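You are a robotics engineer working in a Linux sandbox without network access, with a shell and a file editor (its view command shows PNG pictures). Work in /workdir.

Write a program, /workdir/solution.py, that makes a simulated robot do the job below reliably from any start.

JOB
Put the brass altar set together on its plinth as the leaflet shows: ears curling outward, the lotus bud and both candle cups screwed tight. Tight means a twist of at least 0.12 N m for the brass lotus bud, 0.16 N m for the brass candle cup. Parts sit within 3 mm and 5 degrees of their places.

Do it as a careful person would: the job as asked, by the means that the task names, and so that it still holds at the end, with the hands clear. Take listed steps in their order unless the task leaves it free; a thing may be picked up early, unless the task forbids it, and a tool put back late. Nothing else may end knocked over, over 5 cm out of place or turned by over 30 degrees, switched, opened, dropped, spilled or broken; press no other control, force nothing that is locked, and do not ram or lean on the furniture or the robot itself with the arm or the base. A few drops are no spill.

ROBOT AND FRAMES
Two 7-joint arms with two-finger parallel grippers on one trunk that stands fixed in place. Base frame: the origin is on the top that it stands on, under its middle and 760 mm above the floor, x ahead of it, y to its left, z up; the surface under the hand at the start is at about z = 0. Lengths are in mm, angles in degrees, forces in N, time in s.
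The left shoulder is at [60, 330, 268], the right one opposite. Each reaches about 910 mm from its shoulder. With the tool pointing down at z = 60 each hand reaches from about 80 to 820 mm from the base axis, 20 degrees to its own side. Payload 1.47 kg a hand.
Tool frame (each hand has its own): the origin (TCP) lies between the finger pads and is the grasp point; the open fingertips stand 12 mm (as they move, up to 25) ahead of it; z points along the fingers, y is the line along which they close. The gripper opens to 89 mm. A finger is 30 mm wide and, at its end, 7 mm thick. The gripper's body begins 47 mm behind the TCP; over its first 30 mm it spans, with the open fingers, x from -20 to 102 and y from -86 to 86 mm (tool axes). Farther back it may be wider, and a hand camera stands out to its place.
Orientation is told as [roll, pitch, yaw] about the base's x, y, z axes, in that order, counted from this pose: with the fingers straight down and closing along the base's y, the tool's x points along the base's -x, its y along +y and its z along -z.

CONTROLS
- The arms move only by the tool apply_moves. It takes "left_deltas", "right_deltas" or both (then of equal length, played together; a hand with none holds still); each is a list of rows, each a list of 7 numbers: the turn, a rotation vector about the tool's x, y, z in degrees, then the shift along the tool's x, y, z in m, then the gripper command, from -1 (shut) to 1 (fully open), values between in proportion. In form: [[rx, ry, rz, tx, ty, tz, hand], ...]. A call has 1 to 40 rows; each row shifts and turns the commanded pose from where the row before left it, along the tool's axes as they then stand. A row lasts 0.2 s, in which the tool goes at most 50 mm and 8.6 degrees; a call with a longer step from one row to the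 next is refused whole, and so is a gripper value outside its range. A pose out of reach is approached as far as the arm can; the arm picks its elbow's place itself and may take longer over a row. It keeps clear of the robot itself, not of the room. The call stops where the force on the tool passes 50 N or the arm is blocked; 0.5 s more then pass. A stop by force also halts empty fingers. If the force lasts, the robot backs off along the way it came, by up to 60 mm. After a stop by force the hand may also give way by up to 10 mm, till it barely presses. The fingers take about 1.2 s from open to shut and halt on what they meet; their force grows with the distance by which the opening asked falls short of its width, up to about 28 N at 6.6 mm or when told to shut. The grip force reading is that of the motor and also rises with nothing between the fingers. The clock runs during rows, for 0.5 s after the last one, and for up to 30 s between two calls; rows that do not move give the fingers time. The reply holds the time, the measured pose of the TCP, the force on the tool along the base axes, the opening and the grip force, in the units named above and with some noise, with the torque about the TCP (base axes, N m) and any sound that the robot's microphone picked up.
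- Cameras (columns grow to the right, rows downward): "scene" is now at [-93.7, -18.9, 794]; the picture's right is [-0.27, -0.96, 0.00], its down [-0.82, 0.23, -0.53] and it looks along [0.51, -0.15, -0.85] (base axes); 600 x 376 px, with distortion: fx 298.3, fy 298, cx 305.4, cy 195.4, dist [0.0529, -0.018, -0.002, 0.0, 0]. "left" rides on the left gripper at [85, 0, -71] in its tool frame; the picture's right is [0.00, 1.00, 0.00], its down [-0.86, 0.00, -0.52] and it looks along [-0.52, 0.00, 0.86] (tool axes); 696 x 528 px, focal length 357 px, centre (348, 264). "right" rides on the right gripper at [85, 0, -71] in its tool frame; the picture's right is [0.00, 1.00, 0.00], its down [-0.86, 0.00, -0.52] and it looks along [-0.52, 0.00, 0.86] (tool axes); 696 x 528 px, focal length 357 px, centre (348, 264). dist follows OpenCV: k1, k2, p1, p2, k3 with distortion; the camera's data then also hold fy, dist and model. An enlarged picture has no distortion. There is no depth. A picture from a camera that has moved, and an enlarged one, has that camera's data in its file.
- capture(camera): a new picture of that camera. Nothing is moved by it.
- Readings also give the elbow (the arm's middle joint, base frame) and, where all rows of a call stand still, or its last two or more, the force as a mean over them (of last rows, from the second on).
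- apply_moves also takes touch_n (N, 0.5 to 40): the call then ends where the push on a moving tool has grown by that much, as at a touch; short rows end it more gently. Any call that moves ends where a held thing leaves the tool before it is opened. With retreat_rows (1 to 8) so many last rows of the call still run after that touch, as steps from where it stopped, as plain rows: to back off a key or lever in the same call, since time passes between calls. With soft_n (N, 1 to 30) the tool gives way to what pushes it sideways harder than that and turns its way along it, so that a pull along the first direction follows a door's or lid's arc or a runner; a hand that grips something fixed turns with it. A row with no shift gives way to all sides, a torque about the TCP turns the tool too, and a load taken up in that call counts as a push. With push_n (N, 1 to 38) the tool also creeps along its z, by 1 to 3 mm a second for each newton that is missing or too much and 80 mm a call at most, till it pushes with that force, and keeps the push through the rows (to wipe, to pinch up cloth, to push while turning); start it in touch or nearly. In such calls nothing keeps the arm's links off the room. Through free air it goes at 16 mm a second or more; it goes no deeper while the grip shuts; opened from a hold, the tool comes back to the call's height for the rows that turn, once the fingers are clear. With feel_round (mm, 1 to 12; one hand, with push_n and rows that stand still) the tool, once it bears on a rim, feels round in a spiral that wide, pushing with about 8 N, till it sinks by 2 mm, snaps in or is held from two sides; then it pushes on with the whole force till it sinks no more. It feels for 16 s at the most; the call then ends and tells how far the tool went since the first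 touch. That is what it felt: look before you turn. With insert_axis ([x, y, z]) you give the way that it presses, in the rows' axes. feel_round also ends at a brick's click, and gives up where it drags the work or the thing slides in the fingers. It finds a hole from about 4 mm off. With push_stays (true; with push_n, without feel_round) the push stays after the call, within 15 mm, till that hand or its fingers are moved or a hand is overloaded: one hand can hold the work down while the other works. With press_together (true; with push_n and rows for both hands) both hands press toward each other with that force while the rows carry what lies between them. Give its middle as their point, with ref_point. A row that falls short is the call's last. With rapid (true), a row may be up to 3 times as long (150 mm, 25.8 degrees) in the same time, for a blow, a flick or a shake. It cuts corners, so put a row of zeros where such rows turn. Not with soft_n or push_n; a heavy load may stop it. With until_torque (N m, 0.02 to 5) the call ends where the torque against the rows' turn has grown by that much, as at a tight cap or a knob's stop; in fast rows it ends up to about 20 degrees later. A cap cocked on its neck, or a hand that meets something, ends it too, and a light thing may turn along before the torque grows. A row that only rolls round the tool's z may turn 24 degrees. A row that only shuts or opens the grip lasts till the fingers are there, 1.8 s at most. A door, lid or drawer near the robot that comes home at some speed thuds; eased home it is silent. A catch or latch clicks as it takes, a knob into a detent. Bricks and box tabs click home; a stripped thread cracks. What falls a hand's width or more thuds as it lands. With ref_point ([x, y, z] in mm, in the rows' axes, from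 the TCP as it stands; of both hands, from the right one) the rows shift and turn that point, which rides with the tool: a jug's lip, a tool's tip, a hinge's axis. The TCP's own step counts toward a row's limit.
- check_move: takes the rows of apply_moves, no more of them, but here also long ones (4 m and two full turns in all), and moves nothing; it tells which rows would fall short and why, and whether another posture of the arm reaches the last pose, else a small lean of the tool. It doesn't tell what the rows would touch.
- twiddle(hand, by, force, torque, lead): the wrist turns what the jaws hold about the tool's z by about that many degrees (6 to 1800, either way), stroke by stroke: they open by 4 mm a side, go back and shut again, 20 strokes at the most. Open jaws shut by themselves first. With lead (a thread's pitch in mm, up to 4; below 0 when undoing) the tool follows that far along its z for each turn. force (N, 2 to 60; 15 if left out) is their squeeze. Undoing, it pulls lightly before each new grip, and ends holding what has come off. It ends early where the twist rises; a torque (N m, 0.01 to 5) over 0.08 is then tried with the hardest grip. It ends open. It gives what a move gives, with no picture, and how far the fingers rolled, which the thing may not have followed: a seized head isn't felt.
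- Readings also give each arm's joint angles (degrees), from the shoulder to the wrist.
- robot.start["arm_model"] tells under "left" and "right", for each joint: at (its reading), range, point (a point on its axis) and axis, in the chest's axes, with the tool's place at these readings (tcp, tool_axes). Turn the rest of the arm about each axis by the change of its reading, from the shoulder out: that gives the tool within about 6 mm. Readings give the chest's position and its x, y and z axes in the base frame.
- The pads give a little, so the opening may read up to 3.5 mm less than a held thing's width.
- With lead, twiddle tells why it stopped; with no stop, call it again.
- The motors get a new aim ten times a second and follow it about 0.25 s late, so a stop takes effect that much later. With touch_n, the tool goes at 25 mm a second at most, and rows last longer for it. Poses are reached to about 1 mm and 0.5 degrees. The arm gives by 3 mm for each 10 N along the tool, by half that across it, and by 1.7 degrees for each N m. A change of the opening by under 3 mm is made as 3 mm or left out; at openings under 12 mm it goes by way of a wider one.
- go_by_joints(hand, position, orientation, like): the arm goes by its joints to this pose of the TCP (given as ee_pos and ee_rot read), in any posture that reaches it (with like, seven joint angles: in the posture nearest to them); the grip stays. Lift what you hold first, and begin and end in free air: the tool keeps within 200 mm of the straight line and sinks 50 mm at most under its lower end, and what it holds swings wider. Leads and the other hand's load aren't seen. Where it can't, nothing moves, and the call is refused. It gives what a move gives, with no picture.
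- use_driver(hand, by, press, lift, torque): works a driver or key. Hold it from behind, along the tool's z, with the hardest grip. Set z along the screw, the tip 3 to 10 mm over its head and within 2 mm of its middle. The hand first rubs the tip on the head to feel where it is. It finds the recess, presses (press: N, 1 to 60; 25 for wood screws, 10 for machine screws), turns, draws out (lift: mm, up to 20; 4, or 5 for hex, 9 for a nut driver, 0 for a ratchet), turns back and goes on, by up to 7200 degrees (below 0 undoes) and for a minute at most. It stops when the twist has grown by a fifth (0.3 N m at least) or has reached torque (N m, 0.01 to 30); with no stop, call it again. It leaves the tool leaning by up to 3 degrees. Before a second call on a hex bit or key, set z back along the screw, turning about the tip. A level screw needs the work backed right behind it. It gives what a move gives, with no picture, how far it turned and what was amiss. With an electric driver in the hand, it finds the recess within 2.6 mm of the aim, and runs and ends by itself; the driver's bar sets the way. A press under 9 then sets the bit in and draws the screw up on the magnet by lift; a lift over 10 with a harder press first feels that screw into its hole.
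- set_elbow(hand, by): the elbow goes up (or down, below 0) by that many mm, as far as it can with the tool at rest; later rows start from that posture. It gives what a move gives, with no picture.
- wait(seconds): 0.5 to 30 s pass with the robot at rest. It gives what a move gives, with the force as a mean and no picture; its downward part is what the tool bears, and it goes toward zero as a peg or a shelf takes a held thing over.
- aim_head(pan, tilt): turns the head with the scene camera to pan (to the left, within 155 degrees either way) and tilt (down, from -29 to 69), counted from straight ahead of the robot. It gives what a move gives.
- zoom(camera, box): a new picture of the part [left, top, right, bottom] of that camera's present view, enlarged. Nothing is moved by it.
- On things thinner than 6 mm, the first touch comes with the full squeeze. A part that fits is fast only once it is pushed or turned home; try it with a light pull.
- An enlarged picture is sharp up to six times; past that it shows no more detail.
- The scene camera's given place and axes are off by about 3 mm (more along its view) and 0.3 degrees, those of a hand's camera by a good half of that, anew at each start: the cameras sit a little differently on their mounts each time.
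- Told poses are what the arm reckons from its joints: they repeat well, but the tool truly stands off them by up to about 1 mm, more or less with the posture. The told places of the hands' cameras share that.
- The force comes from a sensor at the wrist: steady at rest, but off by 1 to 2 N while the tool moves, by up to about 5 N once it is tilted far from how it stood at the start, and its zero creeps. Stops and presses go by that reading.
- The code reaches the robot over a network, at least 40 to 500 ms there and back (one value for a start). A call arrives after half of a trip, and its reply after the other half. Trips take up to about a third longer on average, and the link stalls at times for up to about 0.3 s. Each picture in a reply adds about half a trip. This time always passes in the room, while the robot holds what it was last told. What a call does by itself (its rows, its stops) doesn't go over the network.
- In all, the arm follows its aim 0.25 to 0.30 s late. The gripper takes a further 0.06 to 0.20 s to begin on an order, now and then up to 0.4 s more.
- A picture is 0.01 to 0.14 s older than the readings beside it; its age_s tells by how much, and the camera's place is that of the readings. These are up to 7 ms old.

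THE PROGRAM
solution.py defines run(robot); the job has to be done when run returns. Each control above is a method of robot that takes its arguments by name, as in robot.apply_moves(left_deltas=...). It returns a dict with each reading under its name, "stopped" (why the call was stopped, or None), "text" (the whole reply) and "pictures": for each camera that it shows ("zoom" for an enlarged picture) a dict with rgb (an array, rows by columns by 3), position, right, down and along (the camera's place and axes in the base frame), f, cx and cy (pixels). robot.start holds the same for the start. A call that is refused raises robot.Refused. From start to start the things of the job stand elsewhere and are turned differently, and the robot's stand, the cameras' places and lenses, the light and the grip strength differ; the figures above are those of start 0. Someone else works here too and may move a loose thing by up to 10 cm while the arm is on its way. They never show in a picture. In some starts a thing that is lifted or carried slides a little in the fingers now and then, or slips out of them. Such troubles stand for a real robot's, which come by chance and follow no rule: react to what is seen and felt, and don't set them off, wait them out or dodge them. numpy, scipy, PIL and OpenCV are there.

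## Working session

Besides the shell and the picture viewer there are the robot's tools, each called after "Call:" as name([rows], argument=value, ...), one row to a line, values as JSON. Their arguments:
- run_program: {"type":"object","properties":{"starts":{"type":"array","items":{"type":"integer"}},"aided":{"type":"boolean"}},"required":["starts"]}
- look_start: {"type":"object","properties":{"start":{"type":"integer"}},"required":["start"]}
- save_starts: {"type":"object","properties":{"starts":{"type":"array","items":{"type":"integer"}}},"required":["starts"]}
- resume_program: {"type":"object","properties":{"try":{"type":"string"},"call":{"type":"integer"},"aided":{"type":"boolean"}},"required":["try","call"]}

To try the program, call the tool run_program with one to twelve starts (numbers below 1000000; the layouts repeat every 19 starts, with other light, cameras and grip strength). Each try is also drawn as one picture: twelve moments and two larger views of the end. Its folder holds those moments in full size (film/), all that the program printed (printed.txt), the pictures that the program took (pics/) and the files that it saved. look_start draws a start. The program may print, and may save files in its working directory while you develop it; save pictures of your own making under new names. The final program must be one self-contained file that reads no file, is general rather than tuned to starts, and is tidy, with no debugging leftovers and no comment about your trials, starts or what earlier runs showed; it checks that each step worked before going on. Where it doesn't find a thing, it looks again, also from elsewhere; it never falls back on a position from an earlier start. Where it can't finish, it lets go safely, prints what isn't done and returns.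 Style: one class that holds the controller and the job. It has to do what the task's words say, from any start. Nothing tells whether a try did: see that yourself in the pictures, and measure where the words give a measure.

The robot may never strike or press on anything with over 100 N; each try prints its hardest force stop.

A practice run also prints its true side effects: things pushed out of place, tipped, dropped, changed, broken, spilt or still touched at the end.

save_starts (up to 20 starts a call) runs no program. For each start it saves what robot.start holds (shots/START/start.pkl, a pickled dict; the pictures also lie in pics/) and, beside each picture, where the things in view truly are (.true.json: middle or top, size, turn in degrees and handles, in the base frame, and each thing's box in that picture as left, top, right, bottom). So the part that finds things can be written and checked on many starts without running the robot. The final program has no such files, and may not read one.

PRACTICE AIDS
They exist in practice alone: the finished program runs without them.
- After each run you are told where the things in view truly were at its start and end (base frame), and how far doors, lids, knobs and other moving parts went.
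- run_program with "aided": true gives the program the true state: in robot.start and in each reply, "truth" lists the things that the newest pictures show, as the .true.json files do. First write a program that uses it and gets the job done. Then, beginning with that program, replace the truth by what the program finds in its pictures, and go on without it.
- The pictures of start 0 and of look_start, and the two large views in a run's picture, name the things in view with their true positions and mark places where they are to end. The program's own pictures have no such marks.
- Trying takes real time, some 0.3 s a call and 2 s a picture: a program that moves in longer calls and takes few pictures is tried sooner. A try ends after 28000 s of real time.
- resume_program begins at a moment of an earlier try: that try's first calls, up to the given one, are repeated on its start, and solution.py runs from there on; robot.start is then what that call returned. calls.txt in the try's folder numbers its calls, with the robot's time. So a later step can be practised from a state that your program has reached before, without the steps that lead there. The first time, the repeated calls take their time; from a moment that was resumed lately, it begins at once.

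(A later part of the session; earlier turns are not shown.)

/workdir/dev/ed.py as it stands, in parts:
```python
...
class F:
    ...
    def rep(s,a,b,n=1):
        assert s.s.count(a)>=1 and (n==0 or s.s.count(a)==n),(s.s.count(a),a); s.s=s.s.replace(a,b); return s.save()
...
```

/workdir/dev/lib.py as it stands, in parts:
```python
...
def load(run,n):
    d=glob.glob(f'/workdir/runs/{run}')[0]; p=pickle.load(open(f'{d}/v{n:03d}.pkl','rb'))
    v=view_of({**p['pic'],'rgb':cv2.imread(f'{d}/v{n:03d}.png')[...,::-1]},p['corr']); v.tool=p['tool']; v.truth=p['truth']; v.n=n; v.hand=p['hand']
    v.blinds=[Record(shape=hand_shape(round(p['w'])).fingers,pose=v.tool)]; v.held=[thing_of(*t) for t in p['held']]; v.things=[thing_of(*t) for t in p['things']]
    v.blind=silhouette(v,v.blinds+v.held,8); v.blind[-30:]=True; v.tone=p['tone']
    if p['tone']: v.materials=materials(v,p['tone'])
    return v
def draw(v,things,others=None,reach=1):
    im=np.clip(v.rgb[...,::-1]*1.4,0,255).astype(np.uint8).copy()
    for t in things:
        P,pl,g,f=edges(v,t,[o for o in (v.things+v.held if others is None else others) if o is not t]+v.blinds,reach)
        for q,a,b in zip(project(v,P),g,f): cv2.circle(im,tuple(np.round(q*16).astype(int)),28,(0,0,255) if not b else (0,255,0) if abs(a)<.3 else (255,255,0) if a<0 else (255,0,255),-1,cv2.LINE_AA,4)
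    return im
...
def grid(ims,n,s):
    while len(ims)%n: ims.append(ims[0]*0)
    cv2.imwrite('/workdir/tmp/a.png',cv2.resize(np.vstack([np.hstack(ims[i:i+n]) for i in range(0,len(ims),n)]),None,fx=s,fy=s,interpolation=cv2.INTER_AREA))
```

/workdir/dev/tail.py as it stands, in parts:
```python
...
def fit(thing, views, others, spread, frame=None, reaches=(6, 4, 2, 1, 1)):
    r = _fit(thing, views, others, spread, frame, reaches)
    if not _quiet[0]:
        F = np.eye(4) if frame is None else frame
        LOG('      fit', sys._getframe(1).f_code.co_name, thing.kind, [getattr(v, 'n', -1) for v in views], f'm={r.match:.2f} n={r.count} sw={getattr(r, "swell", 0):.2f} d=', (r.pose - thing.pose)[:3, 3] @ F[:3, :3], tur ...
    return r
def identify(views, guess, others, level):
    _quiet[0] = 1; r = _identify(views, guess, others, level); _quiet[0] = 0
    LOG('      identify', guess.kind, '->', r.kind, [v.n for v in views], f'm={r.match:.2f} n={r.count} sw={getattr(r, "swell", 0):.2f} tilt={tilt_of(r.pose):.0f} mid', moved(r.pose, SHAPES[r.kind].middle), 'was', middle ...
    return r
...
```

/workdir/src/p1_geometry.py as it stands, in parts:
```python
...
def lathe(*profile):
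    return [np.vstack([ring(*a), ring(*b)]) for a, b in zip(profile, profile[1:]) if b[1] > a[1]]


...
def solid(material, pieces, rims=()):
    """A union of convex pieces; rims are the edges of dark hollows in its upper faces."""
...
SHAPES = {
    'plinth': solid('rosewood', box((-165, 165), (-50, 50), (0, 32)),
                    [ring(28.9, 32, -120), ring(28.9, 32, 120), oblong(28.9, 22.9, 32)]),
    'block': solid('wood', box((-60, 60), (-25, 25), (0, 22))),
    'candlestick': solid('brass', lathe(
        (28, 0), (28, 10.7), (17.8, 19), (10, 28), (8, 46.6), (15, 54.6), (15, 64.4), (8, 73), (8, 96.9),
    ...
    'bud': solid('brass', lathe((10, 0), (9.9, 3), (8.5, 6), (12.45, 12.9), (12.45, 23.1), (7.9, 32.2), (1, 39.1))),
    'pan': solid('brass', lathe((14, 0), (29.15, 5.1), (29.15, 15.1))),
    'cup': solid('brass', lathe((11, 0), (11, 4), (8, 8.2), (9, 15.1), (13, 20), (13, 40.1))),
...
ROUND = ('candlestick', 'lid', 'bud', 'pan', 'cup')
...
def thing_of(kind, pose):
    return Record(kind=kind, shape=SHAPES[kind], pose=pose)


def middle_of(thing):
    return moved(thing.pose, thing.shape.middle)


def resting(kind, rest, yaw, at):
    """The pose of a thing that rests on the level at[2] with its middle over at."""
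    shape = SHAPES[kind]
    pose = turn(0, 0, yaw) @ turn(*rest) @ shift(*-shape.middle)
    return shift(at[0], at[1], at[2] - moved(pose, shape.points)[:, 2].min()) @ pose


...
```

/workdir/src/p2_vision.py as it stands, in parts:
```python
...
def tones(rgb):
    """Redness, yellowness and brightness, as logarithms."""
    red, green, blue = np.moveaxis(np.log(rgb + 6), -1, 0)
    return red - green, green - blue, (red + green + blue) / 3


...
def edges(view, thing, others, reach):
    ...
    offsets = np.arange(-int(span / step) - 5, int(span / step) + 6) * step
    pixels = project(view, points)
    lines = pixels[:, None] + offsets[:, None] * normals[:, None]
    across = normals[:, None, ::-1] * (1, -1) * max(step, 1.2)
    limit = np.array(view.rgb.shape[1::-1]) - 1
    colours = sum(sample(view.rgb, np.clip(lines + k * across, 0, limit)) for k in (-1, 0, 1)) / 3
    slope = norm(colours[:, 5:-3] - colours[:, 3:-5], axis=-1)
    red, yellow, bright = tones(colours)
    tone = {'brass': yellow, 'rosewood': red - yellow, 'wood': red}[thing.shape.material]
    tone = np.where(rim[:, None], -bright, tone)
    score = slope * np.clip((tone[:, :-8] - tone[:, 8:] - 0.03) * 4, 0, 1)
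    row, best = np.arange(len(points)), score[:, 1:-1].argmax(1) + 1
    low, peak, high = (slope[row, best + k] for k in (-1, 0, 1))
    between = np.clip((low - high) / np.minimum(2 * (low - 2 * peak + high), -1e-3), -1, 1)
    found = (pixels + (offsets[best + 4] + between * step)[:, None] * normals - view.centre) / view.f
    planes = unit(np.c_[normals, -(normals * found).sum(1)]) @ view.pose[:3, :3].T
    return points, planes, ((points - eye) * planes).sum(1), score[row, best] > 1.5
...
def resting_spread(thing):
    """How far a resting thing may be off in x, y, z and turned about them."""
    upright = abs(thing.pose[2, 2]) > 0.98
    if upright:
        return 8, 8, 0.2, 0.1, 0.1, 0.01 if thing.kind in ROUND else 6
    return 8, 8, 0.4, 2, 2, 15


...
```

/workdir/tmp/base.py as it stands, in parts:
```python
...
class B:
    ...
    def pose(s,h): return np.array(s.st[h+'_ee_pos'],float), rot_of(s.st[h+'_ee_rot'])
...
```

```bash
cd /workdir; grep -v "^   #" runs/016_start0/log.txt | cut -c1-210 | tail -n 150; ls runs/016_start0 | grep -v "^v"
```

```text
>mount first ear real=0
>examine ear real=0
    look 35 #140
      fit measure ear [35] m=0.76 n=89 sw=-0.20 d= [-1.1  1.3 -0.1] [-0.09  0.03  0.43] at [229.8   57.07   5.9 ]
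>plan ear real=8
      plan (np.float64(7.8), 'right', 'lean', 0, 0, 'goal', array([358.67, -70.36,  75.05]), [[66.0, 8.0, -0.0, 139.0, -0.0, 34.0, -55.0], [41.0, -6.0, -0.0, 141.0, 0.0, 45.0, 84.0]])
    look 36 #144
      fit reach_for ear [36] m=0.81 n=86 sw=-0.17 d= [ 1.04 -1.63  0.08] [ 0.03 -0.04 -0.66] at [230.84  55.44   5.98]
      fit reach_for ear [35, 36] m=0.80 n=173 sw=-0.21 d= [ 0.02  0.02 -0.17] [-0.04 -0.03 -0.51] at [229.82  57.08   5.73]
>pick ear real=17
>insert first ear real=22
>hover ear real=22
>examine censer real=22
    look 37 #150 [ear [352.0, -75.0, 184.0] y-135.0 t0]
      fit measure censer [37] m=0.91 n=322 sw=-0.04 d= [ 0.11 -0.7  -0.25] [-0.02 -0.   -0.02] at [ 400.27 -109.46   25.73]
    look 38 #151
      fit measure_held ear [38] m=0.92 n=38 sw=-0.00 d= [-0.8   0.09 -0.  ] [ 0.03 -0.   -0.13] at [359.75 -68.13 146.35]
      fit measure_held ear [38] m=0.97 n=35 sw=0.01 d= [ 0.01  0.07 -1.01] [ 0.08  3.04 -0.08] at [360.3  -67.54 147.36]
    look 39 #154 [ear [350.0, -63.0, 141.0] y138.0 t0]
      fit measure censer [39] m=0.82 n=281 sw=-0.02 d= [ 0.14  0.12 -0.04] [0.   0.01 0.15] at [ 400.41 -109.34   25.69]
      fit measure censer [37, 39] m=0.85 n=602 sw=-0.08 d= [0.09 0.13 0.18] [ 0.02 -0.01  0.02] at [ 400.36 -109.34   25.9 ]
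      fit measure_held ear [39] m=0.00 n=0 sw=0.00 d= [0. 0. 0.] [-0. -0.  0.] at [357.82 -71.23 102.78]
      fit measure_held ear [39] m=0.00 n=0 sw=0.00 d= [0. 0. 0.] [-0. -0.  0.] at [357.82 -71.23 102.78]
>mount second ear real=56
>examine ear real=56
    look 40 #163 [ear [351.0, -62.0, 113.0] y138.0 t0]
      fit measure ear [40] m=0.76 n=89 sw=-0.26 d= [-1.16  0.96 -0.03] [0.04 0.08 0.62] at [197.11 112.96   5.97]
>plan ear real=63
      plan (np.float64(15.6), 'right', 'lean', 0, 0, 'goal', array([ 441.99, -147.76,   74.84]), [[73.0, 14.0, -0.0, 130.0, 0.0, 36.0, -48.0], [25.0, -0.0, -0.0, 135.0, 0.0, 46.0, -112.0]])
    look 41 #167
      fit reach_for ear [41] m=0.88 n=120 sw=-0.03 d= [-0.04  0.66 -0.04] [-0.04  0.06 -0.56] at [197.07 113.62   5.94]
      fit reach_for ear [40, 41] m=0.82 n=210 sw=-0.05 d= [0.29 0.05 0.24] [-0.04  0.09 -0.71] at [197.41 113.     6.22]
>pick ear real=71
>insert second ear real=76
>hover ear real=76
>examine censer real=76
    look 42 #173 [ear [437.0, -152.0, 184.0] y-135.0 t0]
      fit measure censer [42] m=0.86 n=299 sw=-0.02 d= [-0.65  0.42 -0.41] [-0.01  0.02 -0.52] at [ 399.71 -108.92   25.49]
    look 43 #174
      fit measure_held ear [43] m=0.97 n=38 sw=-0.00 d= [-0.3   0.09 -0.  ] [ 0.05  0.   -0.21] at [ 445.42 -145.17  146.61]
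      fit measure_held ear [43] m=1.00 n=35 sw=0.00 d= [ 0.72  0.04 -1.3 ] [ 0.13  3.25 -0.12] at [ 446.1  -144.41  147.91]
    look 44 #177 [ear [449.0, -154.0, 141.0] y-43.0 t0]
      fit measure censer [44] m=0.83 n=277 sw=0.07 d= [ 0.44  0.29 -0.08] [-0.01 -0.    0.2 ] at [ 400.15 -108.63   25.41]
      fit measure censer [42, 44] m=0.79 n=575 sw=-0.16 d= [0.4  0.27 0.65] [ 0.03 -0.03 -0.07] at [ 400.12 -108.65   26.14]
      fit measure_held ear [44] m=0.00 n=0 sw=0.00 d= [0. 0. 0.] [ 0.  0. -0.] at [ 441.04 -147.87  103.14]
      fit measure_held ear [44] m=0.00 n=0 sw=0.00 d= [0. 0. 0.] [ 0.  0. -0.] at [ 441.04 -147.87  103.14]
>mount lid real=115
>examine lid real=115
    look 45 #189 [ear [450.0, -154.0, 113.0] y-43.0 t0]
      identify lid -> lid [45] m=0.87 n=261 sw=0.02 tilt=0 mid [ 510.98 -355.69   22.27] was [ 512.   -356.     22.25]
>plan lid real=125
      plan (np.float64(15.5), 'right', 'lean', 0, 0, 'goal', array([ 400.22, -108.7 ,  112.14]), [[-3.0, 17.0, -0.0, 133.0, -0.0, 30.0, 87.0], [33.0, -5.0, -0.0, 138.0, 0.0, 47.0, 121.0]])
    look 46 #193
      fit reach_for lid [46] m=0.68 n=262 sw=0.12 d= [0.09 0.02 0.82] [ 0.06 -0.01  0.  ] at [ 511.06 -355.67    0.83]
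      fit reach_for lid [45, 46] m=0.80 n=523 sw=0.01 d= [0.1  0.01 0.38] [0.   0.01 0.  ] at [ 511.07 -355.68    0.4 ]
>pick lid real=133
>insert lid real=138
>hover lid real=138
>examine censer real=138
    look 47 #199 [lid [402.0, -107.0, 195.0] y-52.0 t1]
      fit measure censer [47] m=0.70 n=235 sw=-0.06 d= [-0.31 -0.45 -0.13] [-0.02  0.02  0.25] at [ 399.8  -109.11   26.  ]
    look 48 #200
      fit measure_held lid [48] m=0.23 n=192 sw=0.44 d= [-1.2   0.11 -0.16] [ 0.   -0.05 -0.  ] at [ 400.85 -109.09  173.36]
      fit measure_held lid [48] m=0.78 n=193 sw=0.02 d= [-0.65  0.13 -1.24] [-0.01 -3.28 -0.  ] at [ 401.25 -108.72  174.44]
    look 49 #203 [lid [399.0, -108.0, 152.0] y-80.0 t3]
      fit measure censer [49] m=0.80 n=208 sw=-0.00 d= [0.47 0.15 0.08] [-0.01  0.   -0.21] at [ 400.27 -108.95   26.08]
      fit measure censer [47, 49] m=0.67 n=449 sw=-0.02 d= [ 0.02  0.03 -0.09] [0.01 0.   0.05] at [ 399.83 -109.07   25.91]
      fit measure_held lid [49] m=0.68 n=155 sw=-0.07 d= [-0.2   0.09  0.02] [ 0.    0.01 -0.  ] at [ 400.11 -109.19  131.09]
      fit measure_held lid [49] m=0.65 n=158 sw=0.01 d= [-2.34 -0.02  1.49] [-0.01  0.75 -0.  ] at [ 398.12 -109.67  129.5 ]
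>mount bud real=170
>examine bud real=170
    look 50 #214 [lid [401.0, -108.0, 134.0] y-81.0 t0]
      identify bud -> bud [50] m=0.99 n=169 sw=0.07 tilt=89 mid [ 410.54 -251.11   12.31] was [ 412.   -252.     12.45]
>plan bud real=181
      plan (np.float64(20.3), 'right', 'lean', 30, 59, 'goal', array([ 558.1 , -286.72,    0.  ]), [[7.0, 13.0, -9.0, 139.0, 38.0, 50.0, 32.0], [-12.0, 35.0, -7.0, 118.0, 74.0, 69.0, -151.0]])
    look 51 #219
      fit reach_for bud [51] m=0.64 n=229 sw=-0.01 d= [0.91 2.36 0.34] [ 0.01  0.   -3.98] at [ 402.8  -231.23   12.47]
      fit reach_for bud [50, 51] m=0.79 n=396 sw=-0.05 d= [ 0.73 -0.05  1.26] [0.01 0.   0.08] at [ 402.61 -233.64   13.39]
>pick bud real=190
>set_down real=194
>examine bud real=208
    look 52 #230 [bud [558.0, -285.0, 20.0] y-104.0 t0]
      identify bud -> bud [52] m=0.70 n=210 sw=0.03 tilt=0 mid [ 557.74 -286.67   19.57] was [ 558.1  -286.72   19.55]
>plan bud real=216
      plan (np.float64(5.5), 'right', 'lean', 0, 0, 'goal', array([ 400.02, -109.13,  146.41]), [[5.0, 23.0, -0.0, 122.0, -0.0, 35.0, 80.0], [33.0, -9.0, -0.0, 135.0, 0.0, 54.0, 106.0]])
    look 53 #234
      fit reach_for bud [53] m=0.80 n=209 sw=-0.05 d= [ 0.38  0.47 -0.43] [0.02 0.01 0.  ] at [ 558.14 -286.2    -0.41]
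      fit reach_for bud [52, 53] m=0.69 n=421 sw=-0.05 d= [ 0.38 -0.    0.42] [-0.01 -0.01  0.  ] at [ 558.14 -286.68    0.44]
>pick bud real=227
>insert bud real=231
>hover bud real=231
>examine lid real=231
    look 54 #241 [bud [400.0, -109.0, 230.0] y16.0 t0]
      fit measure lid [54] m=0.97 n=135 sw=-0.17 d= [ 0.61  0.   -0.64] [-0.02  0.02  0.  ] at [ 400.57 -109.11  111.26]
    look 55 #242
      fit measure_held bud [55] m=0.82 n=128 sw=0.11 d= [-0.67  0.11 -0.02] [-0.  0.  0.] at [ 399.39 -110.12  211.01]
      fit measure_held bud [55] m=0.82 n=128 sw=0.04 d= [-0.16  0.11 -0.63] [-0.01 -0.21  0.  ] at [ 399.76 -109.76  211.62]
    look 56 #245 [bud [401.0, -108.0, 187.0] y19.0 t0]
      fit measure lid [56] m=0.88 n=91 sw=0.09 d= [0.16 0.26 0.43] [-0.01  0.02 -0.  ] at [ 400.74 -108.85  111.7 ]
      fit measure lid [54, 56] m=0.91 n=224 sw=-0.02 d= [0.37 0.4  0.57] [-0.02  0.02  0.  ] at [ 400.94 -108.71  111.84]
      fit measure_held bud [56] m=0.99 n=109 sw=0.05 d= [-0.03 -0.01 -0.  ] [ 0.01 -0.01  0.01] at [ 401.13 -109.28  168.28]
      fit measure_held bud [56] m=0.99 n=108 sw=0.01 d= [ 0.13 -0.02 -0.36] [ 0.03 -0.5   0.  ] at [ 401.23 -109.15  168.64]
>screw bud real=255
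>tighten bud real=352
      twist 0.03
>tighten bud real=447
      twist 0.03
>tighten bud real=551
      twist 0.14
>mount first pan real=589
>examine pan real=589
    look 57 #283 [bud [400.0, -107.0, 165.0] y-62.0 t0]
      identify pan -> pan [57] m=0.53 n=286 sw=-0.15 tilt=180 mid [ 319.4  -276.39    7.45] was [ 324.   -276.      7.55]
>search pan real=598
    look 58 #285
    look 59 #287
      identify pan -> pan [59] m=0.53 n=284 sw=-0.11 tilt=180 mid [ 319.22 -276.74    7.47] was [ 322.   -274.      7.55]
>search pan real=607
    look 60 #289
    look 61 #291
      identify pan -> pan [61] m=0.51 n=284 sw=-0.13 tilt=180 mid [ 319.18 -276.71    7.46] was [ 322.   -274.      7.55]
>search pan real=617
    look 62 #293
   !! examine the pan cannot be made out
   !! mount the pan cannot be made out
>let_go real=621
calls.txt
film
film.png
log.txt
mount_136.pkl
mount_158.pkl
mount_184.pkl
mount_209.pkl
mount_278.pkl
pics
printed.txt
screw_248.pkl
solution.py
```

```bash
cd /workdir/dev; cat lib.py; cat ed.py | head -40; sed -n '/>screw bud/,/>mount first pan/p' ../runs/016_start0/log.txt | cut -c1-330; sed -n 270,282p ../runs/016_start0/calls.txt | cut -c1-150
```

```text
import sys,glob,pickle,time
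exec(''.join(open('/workdir/src/'+f).read() for f in ('p1_geometry.py','p2_vision.py','p3_motion.py','p4_job.py')))
np.set_printoptions(precision=2,suppress=True,linewidth=200)
six=lambda T: np.r_[T[:3,3],turn_of(T)]
def load(run,n):
    d=glob.glob(f'/workdir/runs/{run}')[0]; p=pickle.load(open(f'{d}/v{n:03d}.pkl','rb'))
    v=view_of({**p['pic'],'rgb':cv2.imread(f'{d}/v{n:03d}.png')[...,::-1]},p['corr']); v.tool=p['tool']; v.truth=p['truth']; v.n=n; v.hand=p['hand']
    v.blinds=[Record(shape=hand_shape(round(p['w'])).fingers,pose=v.tool)]; v.held=[thing_of(*t) for t in p['held']]; v.things=[thing_of(*t) for t in p['things']]
    v.blind=silhouette(v,v.blinds+v.held,8); v.blind[-30:]=True; v.tone=p['tone']
    if p['tone']: v.materials=materials(v,p['tone'])
    return v
def draw(v,things,others=None,reach=1):
    im=np.clip(v.rgb[...,::-1]*1.4,0,255).astype(np.uint8).copy()
    for t in things:
        P,pl,g,f=edges(v,t,[o for o in (v.things+v.held if others is None else others) if o is not t]+v.blinds,reach)
        for q,a,b in zip(project(v,P),g,f): cv2.circle(im,tuple(np.round(q*16).astype(int)),28,(0,0,255) if not b else (0,255,0) if abs(a)<.3 else (255,255,0) if a<0 else (255,0,255),-1,cv2.LINE_AA,4)
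    return im
def mats(v,K=()):
    m=v.materials; im=v.rgb[...,::-1].astype(np.uint8)//2; im[m['table']]+=np.uint8([0,60,0]); im[m['brass']]+=np.uint8([0,120,120]); im[m['rosewood']]+=np.uint8([0,0,120]); im[m['wood']]+=np.uint8([120,0,120]); im[v.blind]+=np.uint8([60,0,0])
    sl=silhouette(v,K); im[sl^ndimage.binary_dilation(sl)]=255; return im
def grid(ims,n,s):
    while len(ims)%n: ims.append(ims[0]*0)
    cv2.imwrite('/workdir/tmp/a.png',cv2.resize(np.vstack([np.hstack(ims[i:i+n]) for i in range(0,len(ims),n)]),None,fx=s,fy=s,interpolation=cv2.INTER_AREA))
import re
class F:
    def __init__(s,n): s.p={'1':'/workdir/src/p1_geometry.py','2':'/workdir/src/p2_vision.py','3':'/workdir/src/p3_motion.py','4':'/workdir/src/p4_job.py'}.get(str(n),n); s.s=open(s.p).read()
    def rep(s,a,b,n=1):
        assert s.s.count(a)>=1 and (n==0 or s.s.count(a)==n),(s.s.count(a),a); s.s=s.s.replace(a,b); return s.save()
    def span(s,name):
        m=re.search(r'^( *)def '+name+r'\(',s.s,re.M); ind=len(m[1])
        e=re.compile(r'\n\n+ {0,%d}\S'%ind).search(s.s,m.end()); return m.start(),(e.start()+1 if e else len(s.s))
    def fn(s,name,text):
        a,b=s.span(name); s.s=s.s[:a]+text.strip('\n')+'\n'+s.s[b:] if text else s.s[:a]+s.s[b:].lstrip('\n'); return s.save()
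    def save(s): open(s.p,'w').write(s.s); return s
if __name__=='__main__':
    import sys
    for name in sys.argv[1:]:
        for n in '4321':
            f=F(n)
            if re.search(r'def '+name+r'\(',f.s): a,b=f.span(name); print(f.s[a:b]); break
>screw bud real=255
   #249 t=561.5 twidd0 by=1440 lead=1 r p 400.8 -107.5 184.4 r 0.4 0.1 56.3 F 0.5 0.5 0.1 Tz 0.0 w 37.6 q 12 -9 20 134 4 55 153 fingers rolled: 1070.0 strokes: 7
>tighten bud real=352
   #250 t=563.1 apply1 r p 400.8 -107.5 184.4 r 0.4 0.1 56.3 F 0.5 0.4 0.2 Tz -0.01 w 24.8 q 12 -9 20 134 4 55 153
   #251 t=565.6 apply8 push_n=14 r p 402.3 -106.6 184.4 r 0.1 -0.3 56.4 F -2.7 -0.6 13.7 Tz 0.0 w 24.8 q 12 -9 20 134 4 55 153
   #252 t=567.2 apply4 r p 402.8 -106.3 184.2 r 0.1 0.1 48.7 F -2.2 -1.7 14.2 Tz 0.01 w 24.8 q 11 -9 21 134 4 55 161
   #253 t=568.8 apply4 r p 402.6 -107.0 183.9 r 0.3 0.1 40.2 F -2.2 -0.7 12.4 Tz 0.02 w 24.8 q 10 -9 22 134 4 55 169
   #254 t=570.5 apply4 r p 403.1 -106.6 183.5 r 0.1 0.2 32.3 F -1.9 -1.2 12.5 Tz 0.02 w 24.8 q -1 -10 33 134 7 55 175
   #255 t=572.1 apply4 r p 402.7 -107.3 183.3 r 0.3 0.1 24.7 F -1.8 -2.1 14.0 Tz 0.01 w 24.8 q -28 -17 58 133 17 57 174
   #256 t=573.7 apply4 r p 402.8 -107.3 183.1 r 0.2 0.1 16.5 F -1.6 -2.1 14.8 Tz 0.02 w 24.8 q -41 -25 69 133 27 60 175
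   #257 t=575.8 apply6 push_n=1 r p 401.4 -107.9 183.3 r 0.2 0.3 16.4 F 2.9 -1.2 2.2 Tz -0.01 w 24.8 q -40 -25 68 133 27 60 175
   #258 t=577.2 apply1 r p 401.5 -108.0 182.3 r 0.2 0.3 16.4 F 0.8 0.2 0.5 Tz -0.01 w 38.3 q -41 -25 68 133 27 60 175
      twist 0.03
   #259 t=628.5 twidd0 by=720 lead=1 r p 402.1 -107.7 180.6 r 0.4 0.0 15.6 F 0.6 0.4 -0.2 Tz -0.01 w 37.6 q -41 -25 69 133 28 60 176 fingers rolled: 720.0 strokes: 5
>tighten bud real=447
   #260 t=630.1 apply1 r p 402.1 -107.7 180.6 r 0.4 0.0 15.6 F 0.5 0.4 -0.1 Tz -0.01 w 24.8 q -41 -25 69 133 28 60 176
   #261 t=632.5 apply8 push_n=14 r p 403.4 -106.6 180.7 r 0.2 -0.1 15.7 F -3.8 -1.1 15.2 Tz 0.02 w 24.8 q -41 -25 69 133 27 59 176
   #262 t=634.1 apply4 r p 403.0 -107.3 180.5 r 0.5 -0.3 8.1 F -4.0 -0.9 15.2 Tz 0.02 w 24.8 q -48 -35 73 132 38 65 175
   #263 t=636.0 apply4 r p 402.8 -107.6 180.3 r 0.5 -0.1 -0.2 F -2.9 -0.6 12.9 Tz 0.01 w 24.8 q -54 -48 74 131 48 73 175
   #264 t=637.7 apply4 r p 402.8 -107.7 180.3 r 0.5 -0.1 -8.2 F -1.6 -0.8 11.8 Tz 0.02 w 24.8 q -60 -64 72 129 60 86 176
   #265 t=639.3 apply4 r p 402.7 -107.6 180.3 r 0.5 -0.2 -8.7 F -1.1 -1.7 11.9 Tz 0.02 w 24.8 q -61 -65 72 129 60 87 176
   #266 t=641.0 apply4 r p 402.7 -107.6 180.3 r 0.5 -0.2 -8.7 F -1.0 -1.6 11.9 Tz 0.02 w 24.8 q -61 -65 72 129 60 87 176
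   #267 t=643.0 apply6 push_n=1 r p 401.9 -107.7 180.4 r 0.5 -0.2 -8.8 F 1.1 -0.9 2.8 Tz -0.03 w 24.8 q -61 -65 72 129 60 87 176
   #268 t=644.4 apply1 r p 401.6 -107.5 179.9 r 0.5 0.3 -8.8 F 0.7 -0.1 0.0 Tz -0.01 w 38.3 q -61 -65 72 129 60 87 176
      twist 0.03
   #269 t=704.7 twidd0 by=720 lead=1 r p 399.9 -108.2 180.1 r -1.0 -0.6 171.7 F 0.6 0.0 0.1 Tz 0.0 w 37.6 q -14 -13 45 135 12 55 32 fingers rolled: 720.0 strokes: 6
>tighten bud real=551
   #270 t=706.3 apply1 r p 400.0 -108.3 180.1 r -1.0 -0.6 171.7 F 0.8 -0.6 0.2 Tz 0.0 w 24.8 q -14 -13 45 135 12 55 32
   #271 t=708.7 apply8 push_n=14 r p 401.6 -106.8 180.2 r -0.8 -0.2 171.8 F -3.2 -2.1 14.1 Tz 0.03 w 24.8 q -14 -12 45 134 12 54 32
   #272 t=710.3 apply4 r p 401.2 -108.0 179.5 r -0.7 -0.6 164.3 F -2.2 -2.4 11.6 Tz 0.12 w 24.5 q -15 -12 46 134 12 55 39
   #273 t=711.9 apply4 r p 401.2 -107.9 179.0 r -0.6 -0.8 155.9 F -0.4 -3.4 9.9 Tz 0.12 w 23.9 q -16 -12 47 134 12 55 47
   #274 t=713.5 apply4 r p 401.4 -108.0 178.9 r -0.6 -0.9 148.1 F -0.4 -3.3 9.8 Tz 0.14 w 23.9 q -16 -13 47 134 13 55 55
   #275 t=715.2 apply4 r p 401.6 -108.1 178.8 r -0.4 -1.0 140.4 F -1.2 -3.3 10.6 Tz 0.16 w 23.9 q -17 -13 48 134 13 55 62
   #276 t=716.8 apply4 r p 401.7 -108.0 178.7 r -0.3 -1.1 132.1 F -1.2 -2.6 10.4 Tz 0.12 w 23.9 q -18 -13 49 134 13 55 70
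   #277 t=718.9 apply6 push_n=1 r p 400.7 -108.2 178.8 r -0.5 -1.1 131.9 F 2.6 -1.7 1.9 Tz 0.0 w 23.9 q -18 -13 49 135 14 55 70
   #278 t=720.3 apply1 r p 399.8 -108.2 178.7 r -0.5 -1.1 131.9 F 0.7 -0.3 0.1 Tz -0.01 w 39.2 q -18 -14 49 135 14 55 70
      twist 0.14
>mount first pan real=589
270 706.3 s apply_moves
271 708.7 s apply_moves
272 710.3 s apply_moves
273 711.9 s apply_moves
274 713.5 s apply_moves
275 715.2 s apply_moves
276 716.8 s apply_moves
277 718.9 s apply_moves
278 720.3 s apply_moves
279 721.9 s apply_moves
280 724.5 s apply_moves
281 727.0 s go_by_joints
282 730.2 s apply_moves
```

View /workdir/runs/016_start0/v057.png

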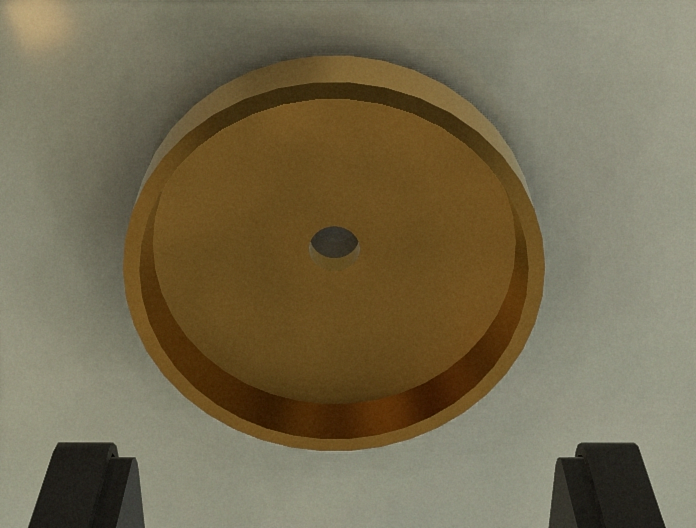

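```bash
cd /workdir/dev; cat > t2.py <<'E'
from lib import *
ims=[]
for n in (57,59):
    v=load('016*',n)
    t=min(v.things,key=lambda t:norm(middle_of(t)-(320,-276,7)))
    print([ (x['name'],x['centre'],x['tilt']) for x in v.truth if 'pan' in x['name']])
    for kind,rest in (('pan',(0,0,0)),('pan',(180,0,0))):
        tr=thing_of(kind,resting(kind,rest,0,(*middle_of(t)[:2],0)))
        oth=[o for o in v.things if o is not t]
        r=fit(tr,[v],oth,resting_spread(tr),reaches=(9,7,5,3,2,1,1)); tr.pose=r.pose
        print(n,kind,rest,r.match,middle_of(tr)); ims.append(draw(v,[tr],oth))
grid(ims,2,0.8)
E
python3 t2.py
```

```text
[('brass drip pan', [323.0, -274.0, 8.0], 0), ('brass drip pan', [621.0, -409.0, 8.0], 0)]
57 pan (0, 0, 0) 0.4770992366412214 [ 322.54 -274.66    7.4 ]
57 pan (180, 0, 0) 0.5314685314685315 [ 319.4  -276.39    7.45]
[('brass drip pan', [323.0, -274.0, 8.0], 0), ('brass drip pan', [621.0, -409.0, 8.0], 0)]
59 pan (0, 0, 0) 0.46360153256704983 [ 322.28 -274.89    7.36]
59 pan (180, 0, 0) 0.528169014084507 [ 319.22 -276.74    7.47]
```

View /workdir/tmp/a.png

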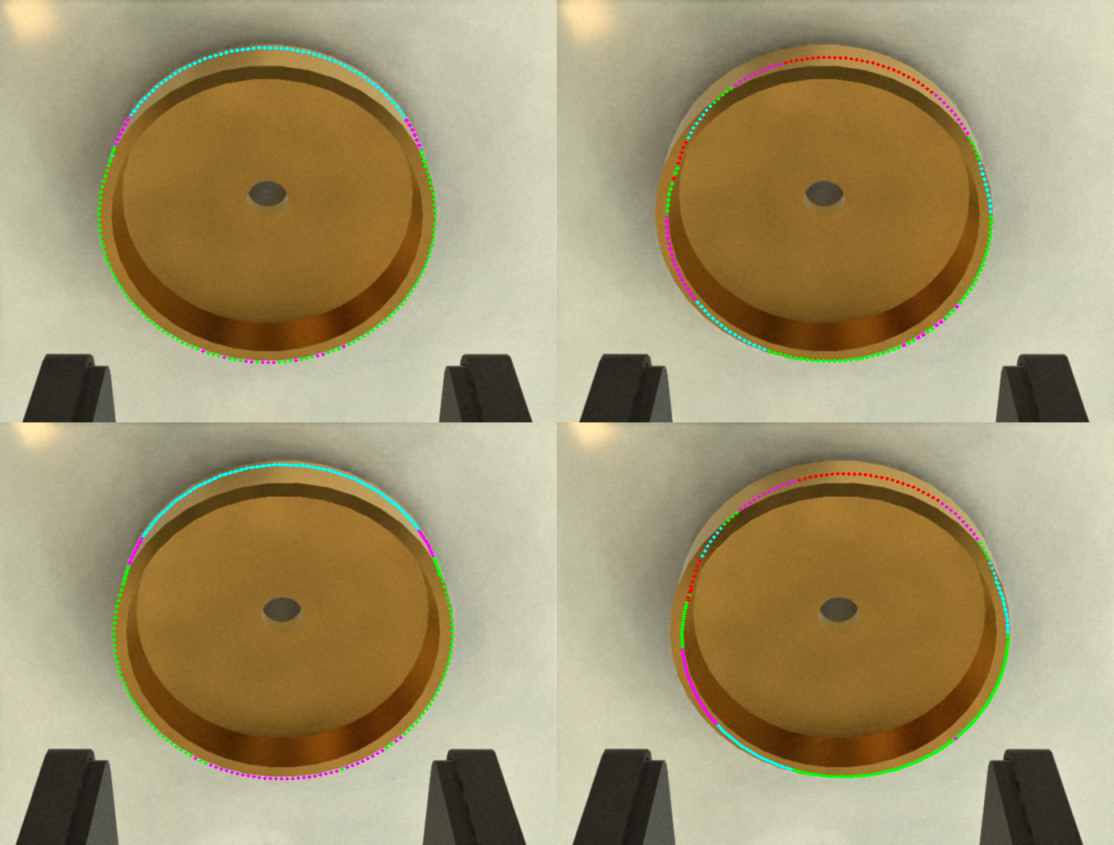

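```bash
cd /workdir/dev; cat > t2.py <<'E'
from lib import *
vs=[load('016*',n) for n in (57,59,61)]
for r,z0,z1 in product((28.9,29.0,29.15),(3,3.5,4,4.5),(14.5,15)):
    SHAPES['pan']=solid('brass',lathe((14,0),(r,z0),(r,z1)))
    out=[]
    for v in vs:
        t=min(v.things,key=lambda t:norm(middle_of(t)-(320,-276,7)))
        tr=thing_of('pan',resting('pan',(0,0,0),0,(*middle_of(t)[:2],0)))
        oth=[o for o in v.things if o is not t]
        q=fit(tr,[v],oth,resting_spread(tr),reaches=(9,7,5,3,2,1,1)); out.append((round(q.match,2),round(q.swell,2),*q.pose[:3,3].round(1)))
    print(r,z0,z1,np.array(out).ravel())
E
python3 t2.py; ls ../runs; ls ../dev
```

```text
28.9 3 14.5 [   0.22   -0.39  321.4  -275.2    -0.3     0.22   -0.39  321.3  -275.4    -0.3     0.21   -0.39  321.4  -275.4    -0.3 ]
28.9 3 15 [   0.18   -0.3   320.2  -275.8    -0.2     0.33   -0.11  319.3  -276.3    -0.1     0.26   -0.14  319.6  -276.3    -0.1 ]
28.9 3.5 14.5 [   0.28   -0.27  319.8  -275.8    -0.2     0.17   -0.6   320.5  -275.7    -0.4     0.21   -0.36  319.7  -276.1    -0.3 ]
28.9 3.5 15 [   0.27   -0.32  322.   -274.9    -0.2     0.17   -0.51  321.1  -275.5    -0.4     0.19   -0.32  320.3  -276.     -0.2 ]
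28.9 4 14.5 [   0.32   -0.23  319.8  -275.8    -0.2     0.3    -0.23  319.6  -276.1    -0.2     0.37   -0.18  319.6  -276.1    -0.1 ]
28.9 4 15 [   0.24   -0.37  321.9  -275.     -0.2     0.25   -0.33  321.8  -275.1    -0.2     0.3    -0.29  322.   -275.1    -0.2 ]
28.9 4.5 14.5 [   0.25   -0.42  320.3  -275.5    -0.3     0.32   -0.22  319.8  -275.8    -0.2     0.31   -0.24  319.9  -275.9    -0.2 ]
28.9 4.5 15 [   0.21   -0.48  320.5  -275.2    -0.3     0.2    -0.45  321.4  -275.2    -0.3     0.2    -0.5   321.3  -275.2    -0.4 ]
29.0 3 14.5 [   0.29   -0.29  321.8  -274.9    -0.2     0.19   -0.48  321.1  -275.5    -0.3     0.27   -0.17  319.4  -276.1    -0.1 ]
29.0 3 15 [   0.37   -0.    319.2  -275.9     0.      0.37   -0.04  319.1  -276.4    -0.      0.36    0.    319.1  -276.3     0.  ]
29.0 3.5 14.5 [   0.25   -0.35  321.6  -275.     -0.2     0.28   -0.31  321.5  -275.1    -0.2     0.29   -0.29  321.7  -275.1    -0.2 ]
29.0 3.5 15 [   0.19   -0.39  321.1  -275.1    -0.3     0.18   -0.22  320.2  -275.8    -0.2     0.19   -0.17  320.   -276.     -0.1 ]
29.0 4 14.5 [   0.21   -0.48  320.2  -275.3    -0.3     0.2    -0.46  321.1  -275.3    -0.3     0.18   -0.53  320.9  -275.4    -0.4 ]
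29.0 4 15 [   0.41   -0.27  322.2  -274.8    -0.2     0.21   -0.44  321.4  -275.2    -0.3     0.18   -0.3   320.5  -275.5    -0.2 ]
29.0 4.5 14.5 [   0.42   -0.1   319.7  -275.4    -0.1     0.31   -0.19  319.7  -275.7    -0.1     0.39   -0.08  319.6  -275.8    -0.1 ]
29.0 4.5 15 [   0.37   -0.28  322.2  -274.7    -0.2     0.38   -0.26  322.1  -275.     -0.2     0.43   -0.24  322.2  -274.9    -0.2 ]
29.15 3 14.5 [   0.19   -0.41  321.2  -275.1    -0.3     0.3    -0.03  319.   -276.1    -0.      0.3    -0.05  319.2  -276.1    -0.  ]
29.15 3 15 [   0.35    0.07  318.9  -275.7     0.1     0.34    0.06  318.7  -276.1     0.1     0.34    0.03  318.8  -276.3     0.  ]
29.15 3.5 14.5 [   0.44   -0.28  321.9  -274.9    -0.2     0.32   -0.1   319.3  -275.8    -0.1     0.17   -0.25  320.1  -275.7    -0.2 ]
29.15 3.5 15 [   0.37    0.06  319.1  -275.6     0.1     0.35    0.08  318.9  -276.1     0.1     0.35    0.08  318.9  -276.1     0.1 ]
29.15 4 14.5 [   0.46   -0.24  322.1  -274.8    -0.2     0.41   -0.27  321.8  -275.     -0.2     0.39   -0.27  321.9  -275.     -0.2 ]
29.15 4 15 [   0.19   -0.25  320.4  -275.2    -0.2     0.3     0.01  319.3  -275.9     0.      0.2    -0.12  320.   -275.7    -0.1 ]
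29.15 4.5 14.5 [   0.22   -0.47  321.4  -274.9    -0.3     0.28   -0.36  321.6  -275.1    -0.3     0.29   -0.37  321.7  -275.1    -0.3 ]
29.15 4.5 15 [   0.31   -0.36  322.   -274.8    -0.3     0.42   -0.3   322.   -275.     -0.2     0.16   -0.31  320.6  -275.5    -0.2 ]
003_start0
004_start0
005_start0
006_start0
007_start0
008_start0
009_start0
010_start0
011_start0
012_start19
012_start21
012_start22
012_start23
012_start24
012_start25
012_start26
012_start27
012_start28
013_start29
013_start30
013_start32
013_start34
013_start37
013_start39
013_start43
013_start44
014_start0
015_start0
016_start0
col.py
col2.py
dim.pkl
ed.py
fitdim.py
lib.py
plan1.py
r2.py
r3.py
rect.py
resume.py
t1.py
t2.py
t3.py
t4.py
tail.py
vis0.py
```

```bash
cd /workdir/dev; python3 - <<'E'
from ed import *
F(2).rep("{'brass': yellow, ","{'brass': np.minimum(yellow, CLIP), ")
E
cat > t2.py <<'E'
import lib
from lib import *
vs=[load('016*',n) for n in (57,59,61)]
v=vs[0]; y=tones(v.rgb)[1]; print(y[380:470:3,335]); print(y[40:110:3,335])
for c,(r,z0,z1) in product((9,0.8,0.65),product((29.15,),(3,4,5),(15,))):
    lib.CLIP=c
    SHAPES['pan']=solid('brass',lathe((14,0),(r,z0),(r,z1)))
    out=[]
    for v in vs:
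        t=min(v.things,key=lambda t:norm(middle_of(t)-(320,-276,7)))
        tr=thing_of('pan',resting('pan',(0,0,0),0,(*middle_of(t)[:2],0)))
        oth=[o for o in v.things if o is not t]
        q=fit(tr,[v],oth,resting_spread(tr),reaches=(9,7,5,3,2,1,1)); out.append((round(q.match,2),round(q.swell,2),*q.pose[:3,3].round(1)))
    print(c,r,z0,z1,np.array(out).ravel())
E
python3 t2.py
```

```text
[0.82 0.83 0.83 0.9  0.88 0.86 0.83 0.98 1.32 1.48 1.38 1.24 1.33 1.35 1.32 1.32 1.35 1.37 1.3  1.49 0.72 0.81 0.79 0.59 0.14 0.13 0.12 0.15 0.12 0.13]
[0.18 0.18 0.19 0.19 0.19 0.35 0.58 0.58 0.57 0.59 0.59 0.57 0.58 0.59 0.66 0.81 0.92 0.91 0.84 1.02 0.74 0.8  0.82 0.82]
9 29.15 3 15 [   0.35    0.07  318.9  -275.7     0.1     0.34    0.06  318.7  -276.1     0.1     0.34    0.03  318.8  -276.3     0.  ]
9 29.15 4 15 [   0.19   -0.25  320.4  -275.2    -0.2     0.3     0.01  319.3  -275.9     0.      0.2    -0.12  320.   -275.7    -0.1 ]
9 29.15 5 15 [   0.49   -0.23  322.5  -274.7    -0.1     0.47   -0.27  322.2  -274.9    -0.2     0.47   -0.25  322.4  -274.9    -0.2 ]
0.8 29.15 3 15 [   0.35    0.06  318.9  -275.6     0.1     0.34    0.08  318.6  -276.      0.1     0.33    0.09  318.7  -276.      0.1 ]
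0.8 29.15 4 15 [   0.35    0.04  319.4  -275.4     0.      0.35    0.08  319.   -275.8     0.1     0.35    0.08  319.1  -275.8     0.1 ]
0.8 29.15 5 15 [   0.48   -0.25  322.4  -274.7    -0.2     0.48   -0.19  322.4  -274.8    -0.1     0.47   -0.28  322.3  -274.9    -0.2 ]
0.65 29.15 3 15 [   0.93   -0.11  322.7  -274.6    -0.1     0.94   -0.1   322.5  -274.8    -0.1     0.93   -0.11  322.6  -274.8    -0.1 ]
0.65 29.15 4 15 [   0.93   -0.02  322.9  -274.6    -0.      0.93   -0.02  322.7  -274.7     0.      0.93   -0.02  322.8  -274.7    -0.  ]
0.65 29.15 5 15 [   0.93    0.05  323.1  -274.5     0.      0.93    0.06  322.9  -274.7     0.      0.93    0.05  323.   -274.7     0.  ]
```

```bash
cd /workdir/dev; python3 - <<'E'
from ed import *
F(2).rep("np.minimum(yellow, CLIP)","np.minimum(yellow - view.tone[1], CLIP)")
F(1).rep("lathe((14, 0), (29.15, 5.1), (29.15, 15.1))","lathe((14, 0), (29.15, 4.2), (29.15, 15))")
E
cat > t2.py <<'E'
import lib,re
from lib import *
for run in ('015','016'):
  for line in open(glob.glob(f'../runs/{run}*')[0]+'/log.txt'):
    m=re.match(r' +fit (measure|reach_for) (\w+) \[(\d+)\] .* at \[(.*)\]',line) or re.match(r' +(identify) \w+ -> (\w+) \[(\d+)\] .* was \[(.*)\]',line)
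    if not m or m[2]=='plinth': continue
    v=load(run+'*',int(m[3])); at=np.array(m[4].split(),float)
    t=min([t for t in v.things if t.kind==m[2]],key=lambda t:norm(t.pose[:3,3]-at)); oth=[o for o in v.things if o is not t]
    out=[]
    for lib.CLIP in (9,0.5,0.4):
        if m[1]=='identify': q=identify([v],t,oth,0)
        else: q=fit(t,[v],oth,(4,4,.5,.1,.1,.01 if t.kind in ROUND else 3))
        out.append(f'{q.match:.2f} {q.swell:5.2f} {(q.pose-t.pose)[:3,3]}')
    print(m[3],m[1],m[2],' | '.join(out))
E
python3 t2.py
```

```text
15 identify candlestick 0.80  0.01 [0.6  1.12 0.01] | 0.80  0.01 [0.6  1.12 0.01] | 0.80  0.01 [0.6  1.12 0.01]
16 reach_for candlestick 0.95  0.08 [-0.7   0.38 -0.17] | 0.95  0.08 [-0.71  0.38 -0.17] | 0.95  0.08 [-0.71  0.38 -0.17]
17 identify candlestick 0.76  0.00 [ 0.49 -0.66  0.03] | 0.76  0.00 [ 0.49 -0.66  0.03] | 0.76  0.00 [ 0.49 -0.66  0.03]
18 reach_for candlestick 0.84  0.00 [-0.16  0.16 -0.24] | 0.84  0.00 [-0.16  0.16 -0.24] | 0.84  0.00 [-0.16  0.17 -0.25]
22 measure candlestick 0.93  0.11 [-0.83 -0.23  0.05] | 0.93  0.11 [-0.86 -0.26  0.08] | 0.93  0.11 [-0.87 -0.27  0.11]
23 identify candlestick 0.76  0.01 [-0.06  2.62 -0.01] | 0.76  0.01 [-0.06  2.62 -0.01] | 0.76  0.01 [-0.06  2.62 -0.01]
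24 reach_for candlestick 0.82  0.05 [-0.2  -0.39 -0.07] | 0.82  0.05 [-0.19 -0.39 -0.07] | 0.82  0.05 [-0.19 -0.39 -0.06]
28 measure candlestick 0.94  0.11 [-1.91 -0.32 -0.18] | 0.94  0.11 [-1.93 -0.33 -0.2 ] | 0.93  0.11 [-1.84 -0.31 -0.14]
29 identify censer 0.89  0.00 [-1.62 -0.11  0.12] | 0.89 -0.00 [-1.62 -0.12  0.12] | 0.89  0.00 [-1.62 -0.12  0.12]
30 reach_for censer 0.94 -0.02 [0.76 0.11 0.57] | 0.94  0.00 [0.79 0.09 0.52] | 0.95  0.02 [0.82 0.06 0.47]
34 measure censer 0.93 -0.05 [-0.09  0.36 -0.2 ] | 0.93 -0.05 [-0.1   0.37 -0.19] | 0.94 -0.05 [-0.09  0.36 -0.2 ]
35 measure ear 0.82 -0.21 [-1.12  1.18 -0.19] | 0.82 -0.20 [-1.04  1.21 -0.21] | 0.80 -0.20 [-1.05  1.23 -0.2 ]
36 reach_for ear 0.81 -0.15 [ 2.42 -3.98  0.  ] | 0.86 -0.15 [ 2.21 -3.61  0.01] | 0.75 -0.04 [ 0.5  -0.39  0.03]
37 measure censer 0.92 -0.02 [-0.09 -0.43 -0.9 ] | 0.92 -0.01 [-0.09 -0.43 -0.92] | 0.92 -0.01 [-0.08 -0.43 -0.91]
40 measure ear 0.00  0.00 [0. 0. 0.] | 0.00  0.00 [0. 0. 0.] | 0.00  0.00 [0. 0. 0.]
35 measure ear 0.76 -0.20 [-1.1  1.3 -0.1] | 0.80 -0.20 [-1.05  1.35 -0.09] | 0.78 -0.19 [-1.02  1.4  -0.18]
36 reach_for ear 0.83 -0.16 [ 1.75 -2.87 -0.01] | 0.64  0.00 [ 1.54 -2.21  0.12] | 0.70  0.02 [ 1.41 -1.96  0.12]
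37 measure censer 0.91 -0.04 [ 0.11 -0.7  -0.25] | 0.91 -0.04 [ 0.11 -0.7  -0.24] | 0.92 -0.04 [ 0.11 -0.7  -0.24]
39 measure censer 0.82 -0.02 [ 0.14  0.12 -0.04] | 0.83 -0.01 [ 0.13  0.13 -0.08] | 0.84 -0.00 [ 0.1   0.16 -0.09]
40 measure ear 0.76 -0.26 [-1.16  0.96 -0.03] | 0.80 -0.26 [-1.1   1.01 -0.01] | 0.83 -0.26 [-1.04  1.07 -0.03]
41 reach_for ear 0.85 -0.02 [-0.05  0.67 -0.03] | 0.84 -0.04 [-0.28  1.05 -0.03] | 0.16  0.03 [-2.5  14.93 -0.23]
42 measure censer 0.86 -0.02 [-0.65  0.42 -0.41] | 0.88 -0.02 [-0.65  0.42 -0.42] | 0.90 -0.02 [-0.65  0.41 -0.42]
44 measure censer 0.83  0.07 [ 0.44  0.29 -0.08] | 0.84  0.07 [ 0.43  0.3  -0.07] | 0.86  0.07 [ 0.46  0.28 -0.09]
45 identify lid 0.87  0.02 [-1.03  0.31  0.02] | 0.87  0.02 [-1.03  0.31  0.02] | 0.87  0.02 [-1.03  0.3   0.02]
46 reach_for lid 0.68  0.10 [0.08 0.02 0.73] | 0.69  0.11 [0.08 0.04 0.72] | 0.69  0.11 [0.08 0.04 0.7 ]
47 measure censer 0.70 -0.06 [-0.31 -0.45 -0.13] | 0.70 -0.06 [-0.31 -0.45 -0.13] | 0.70 -0.06 [-0.31 -0.43 -0.11]
49 measure censer 0.80 -0.00 [0.47 0.15 0.08] | 0.80 -0.00 [0.47 0.15 0.08] | 0.83 -0.00 [0.47 0.14 0.06]
50 identify bud 0.99  0.07 [-0.94  1.15 -0.32] | 0.99  0.07 [-0.93  1.15 -0.32] | 0.99  0.07 [-0.94  1.16 -0.32]
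51 reach_for bud 0.63  0.09 [0.11 1.26 0.78] | 0.63  0.09 [0.11 1.26 0.78] | 0.62  0.09 [0.09 1.29 0.78]
52 identify bud 0.70  0.03 [-0.34  0.05  0.02] | 0.70  0.03 [-0.34  0.05  0.02] | 0.70  0.03 [-0.34  0.05  0.02]
53 reach_for bud 0.75 -0.04 [ 0.37  0.45 -0.36] | 0.79 -0.03 [ 0.37  0.44 -0.32] | 0.80 -0.02 [ 0.38  0.41 -0.24]
54 measure lid 0.97 -0.17 [ 0.61  0.   -0.64] | 0.97 -0.17 [ 0.61  0.   -0.65] | 0.97 -0.17 [ 0.61  0.   -0.65]
56 measure lid 0.88  0.09 [0.16 0.26 0.43] | 0.88  0.09 [0.16 0.25 0.43] | 0.91  0.09 [0.14 0.22 0.41]
57 identify pan 0.36 -0.32 [-1.98  1.19 -0.22] | 0.93 -0.01 [-1.1   1.43  0.01] | 0.93 -0.01 [-1.09  1.43  0.01]
59 identify pan 0.49  0.10 [ 5.34  5.59 22.77] | 0.93 -0.00 [  0.77  -0.73 -15.09] | 0.93 -0.00 [  0.77  -0.73 -15.09]
61 identify pan 0.34  0.03 [ 0.41 -0.68 21.69] | 0.92 -0.01 [  0.85  -0.74 -15.09] | 0.92 -0.01 [  0.85  -0.74 -15.09]
```

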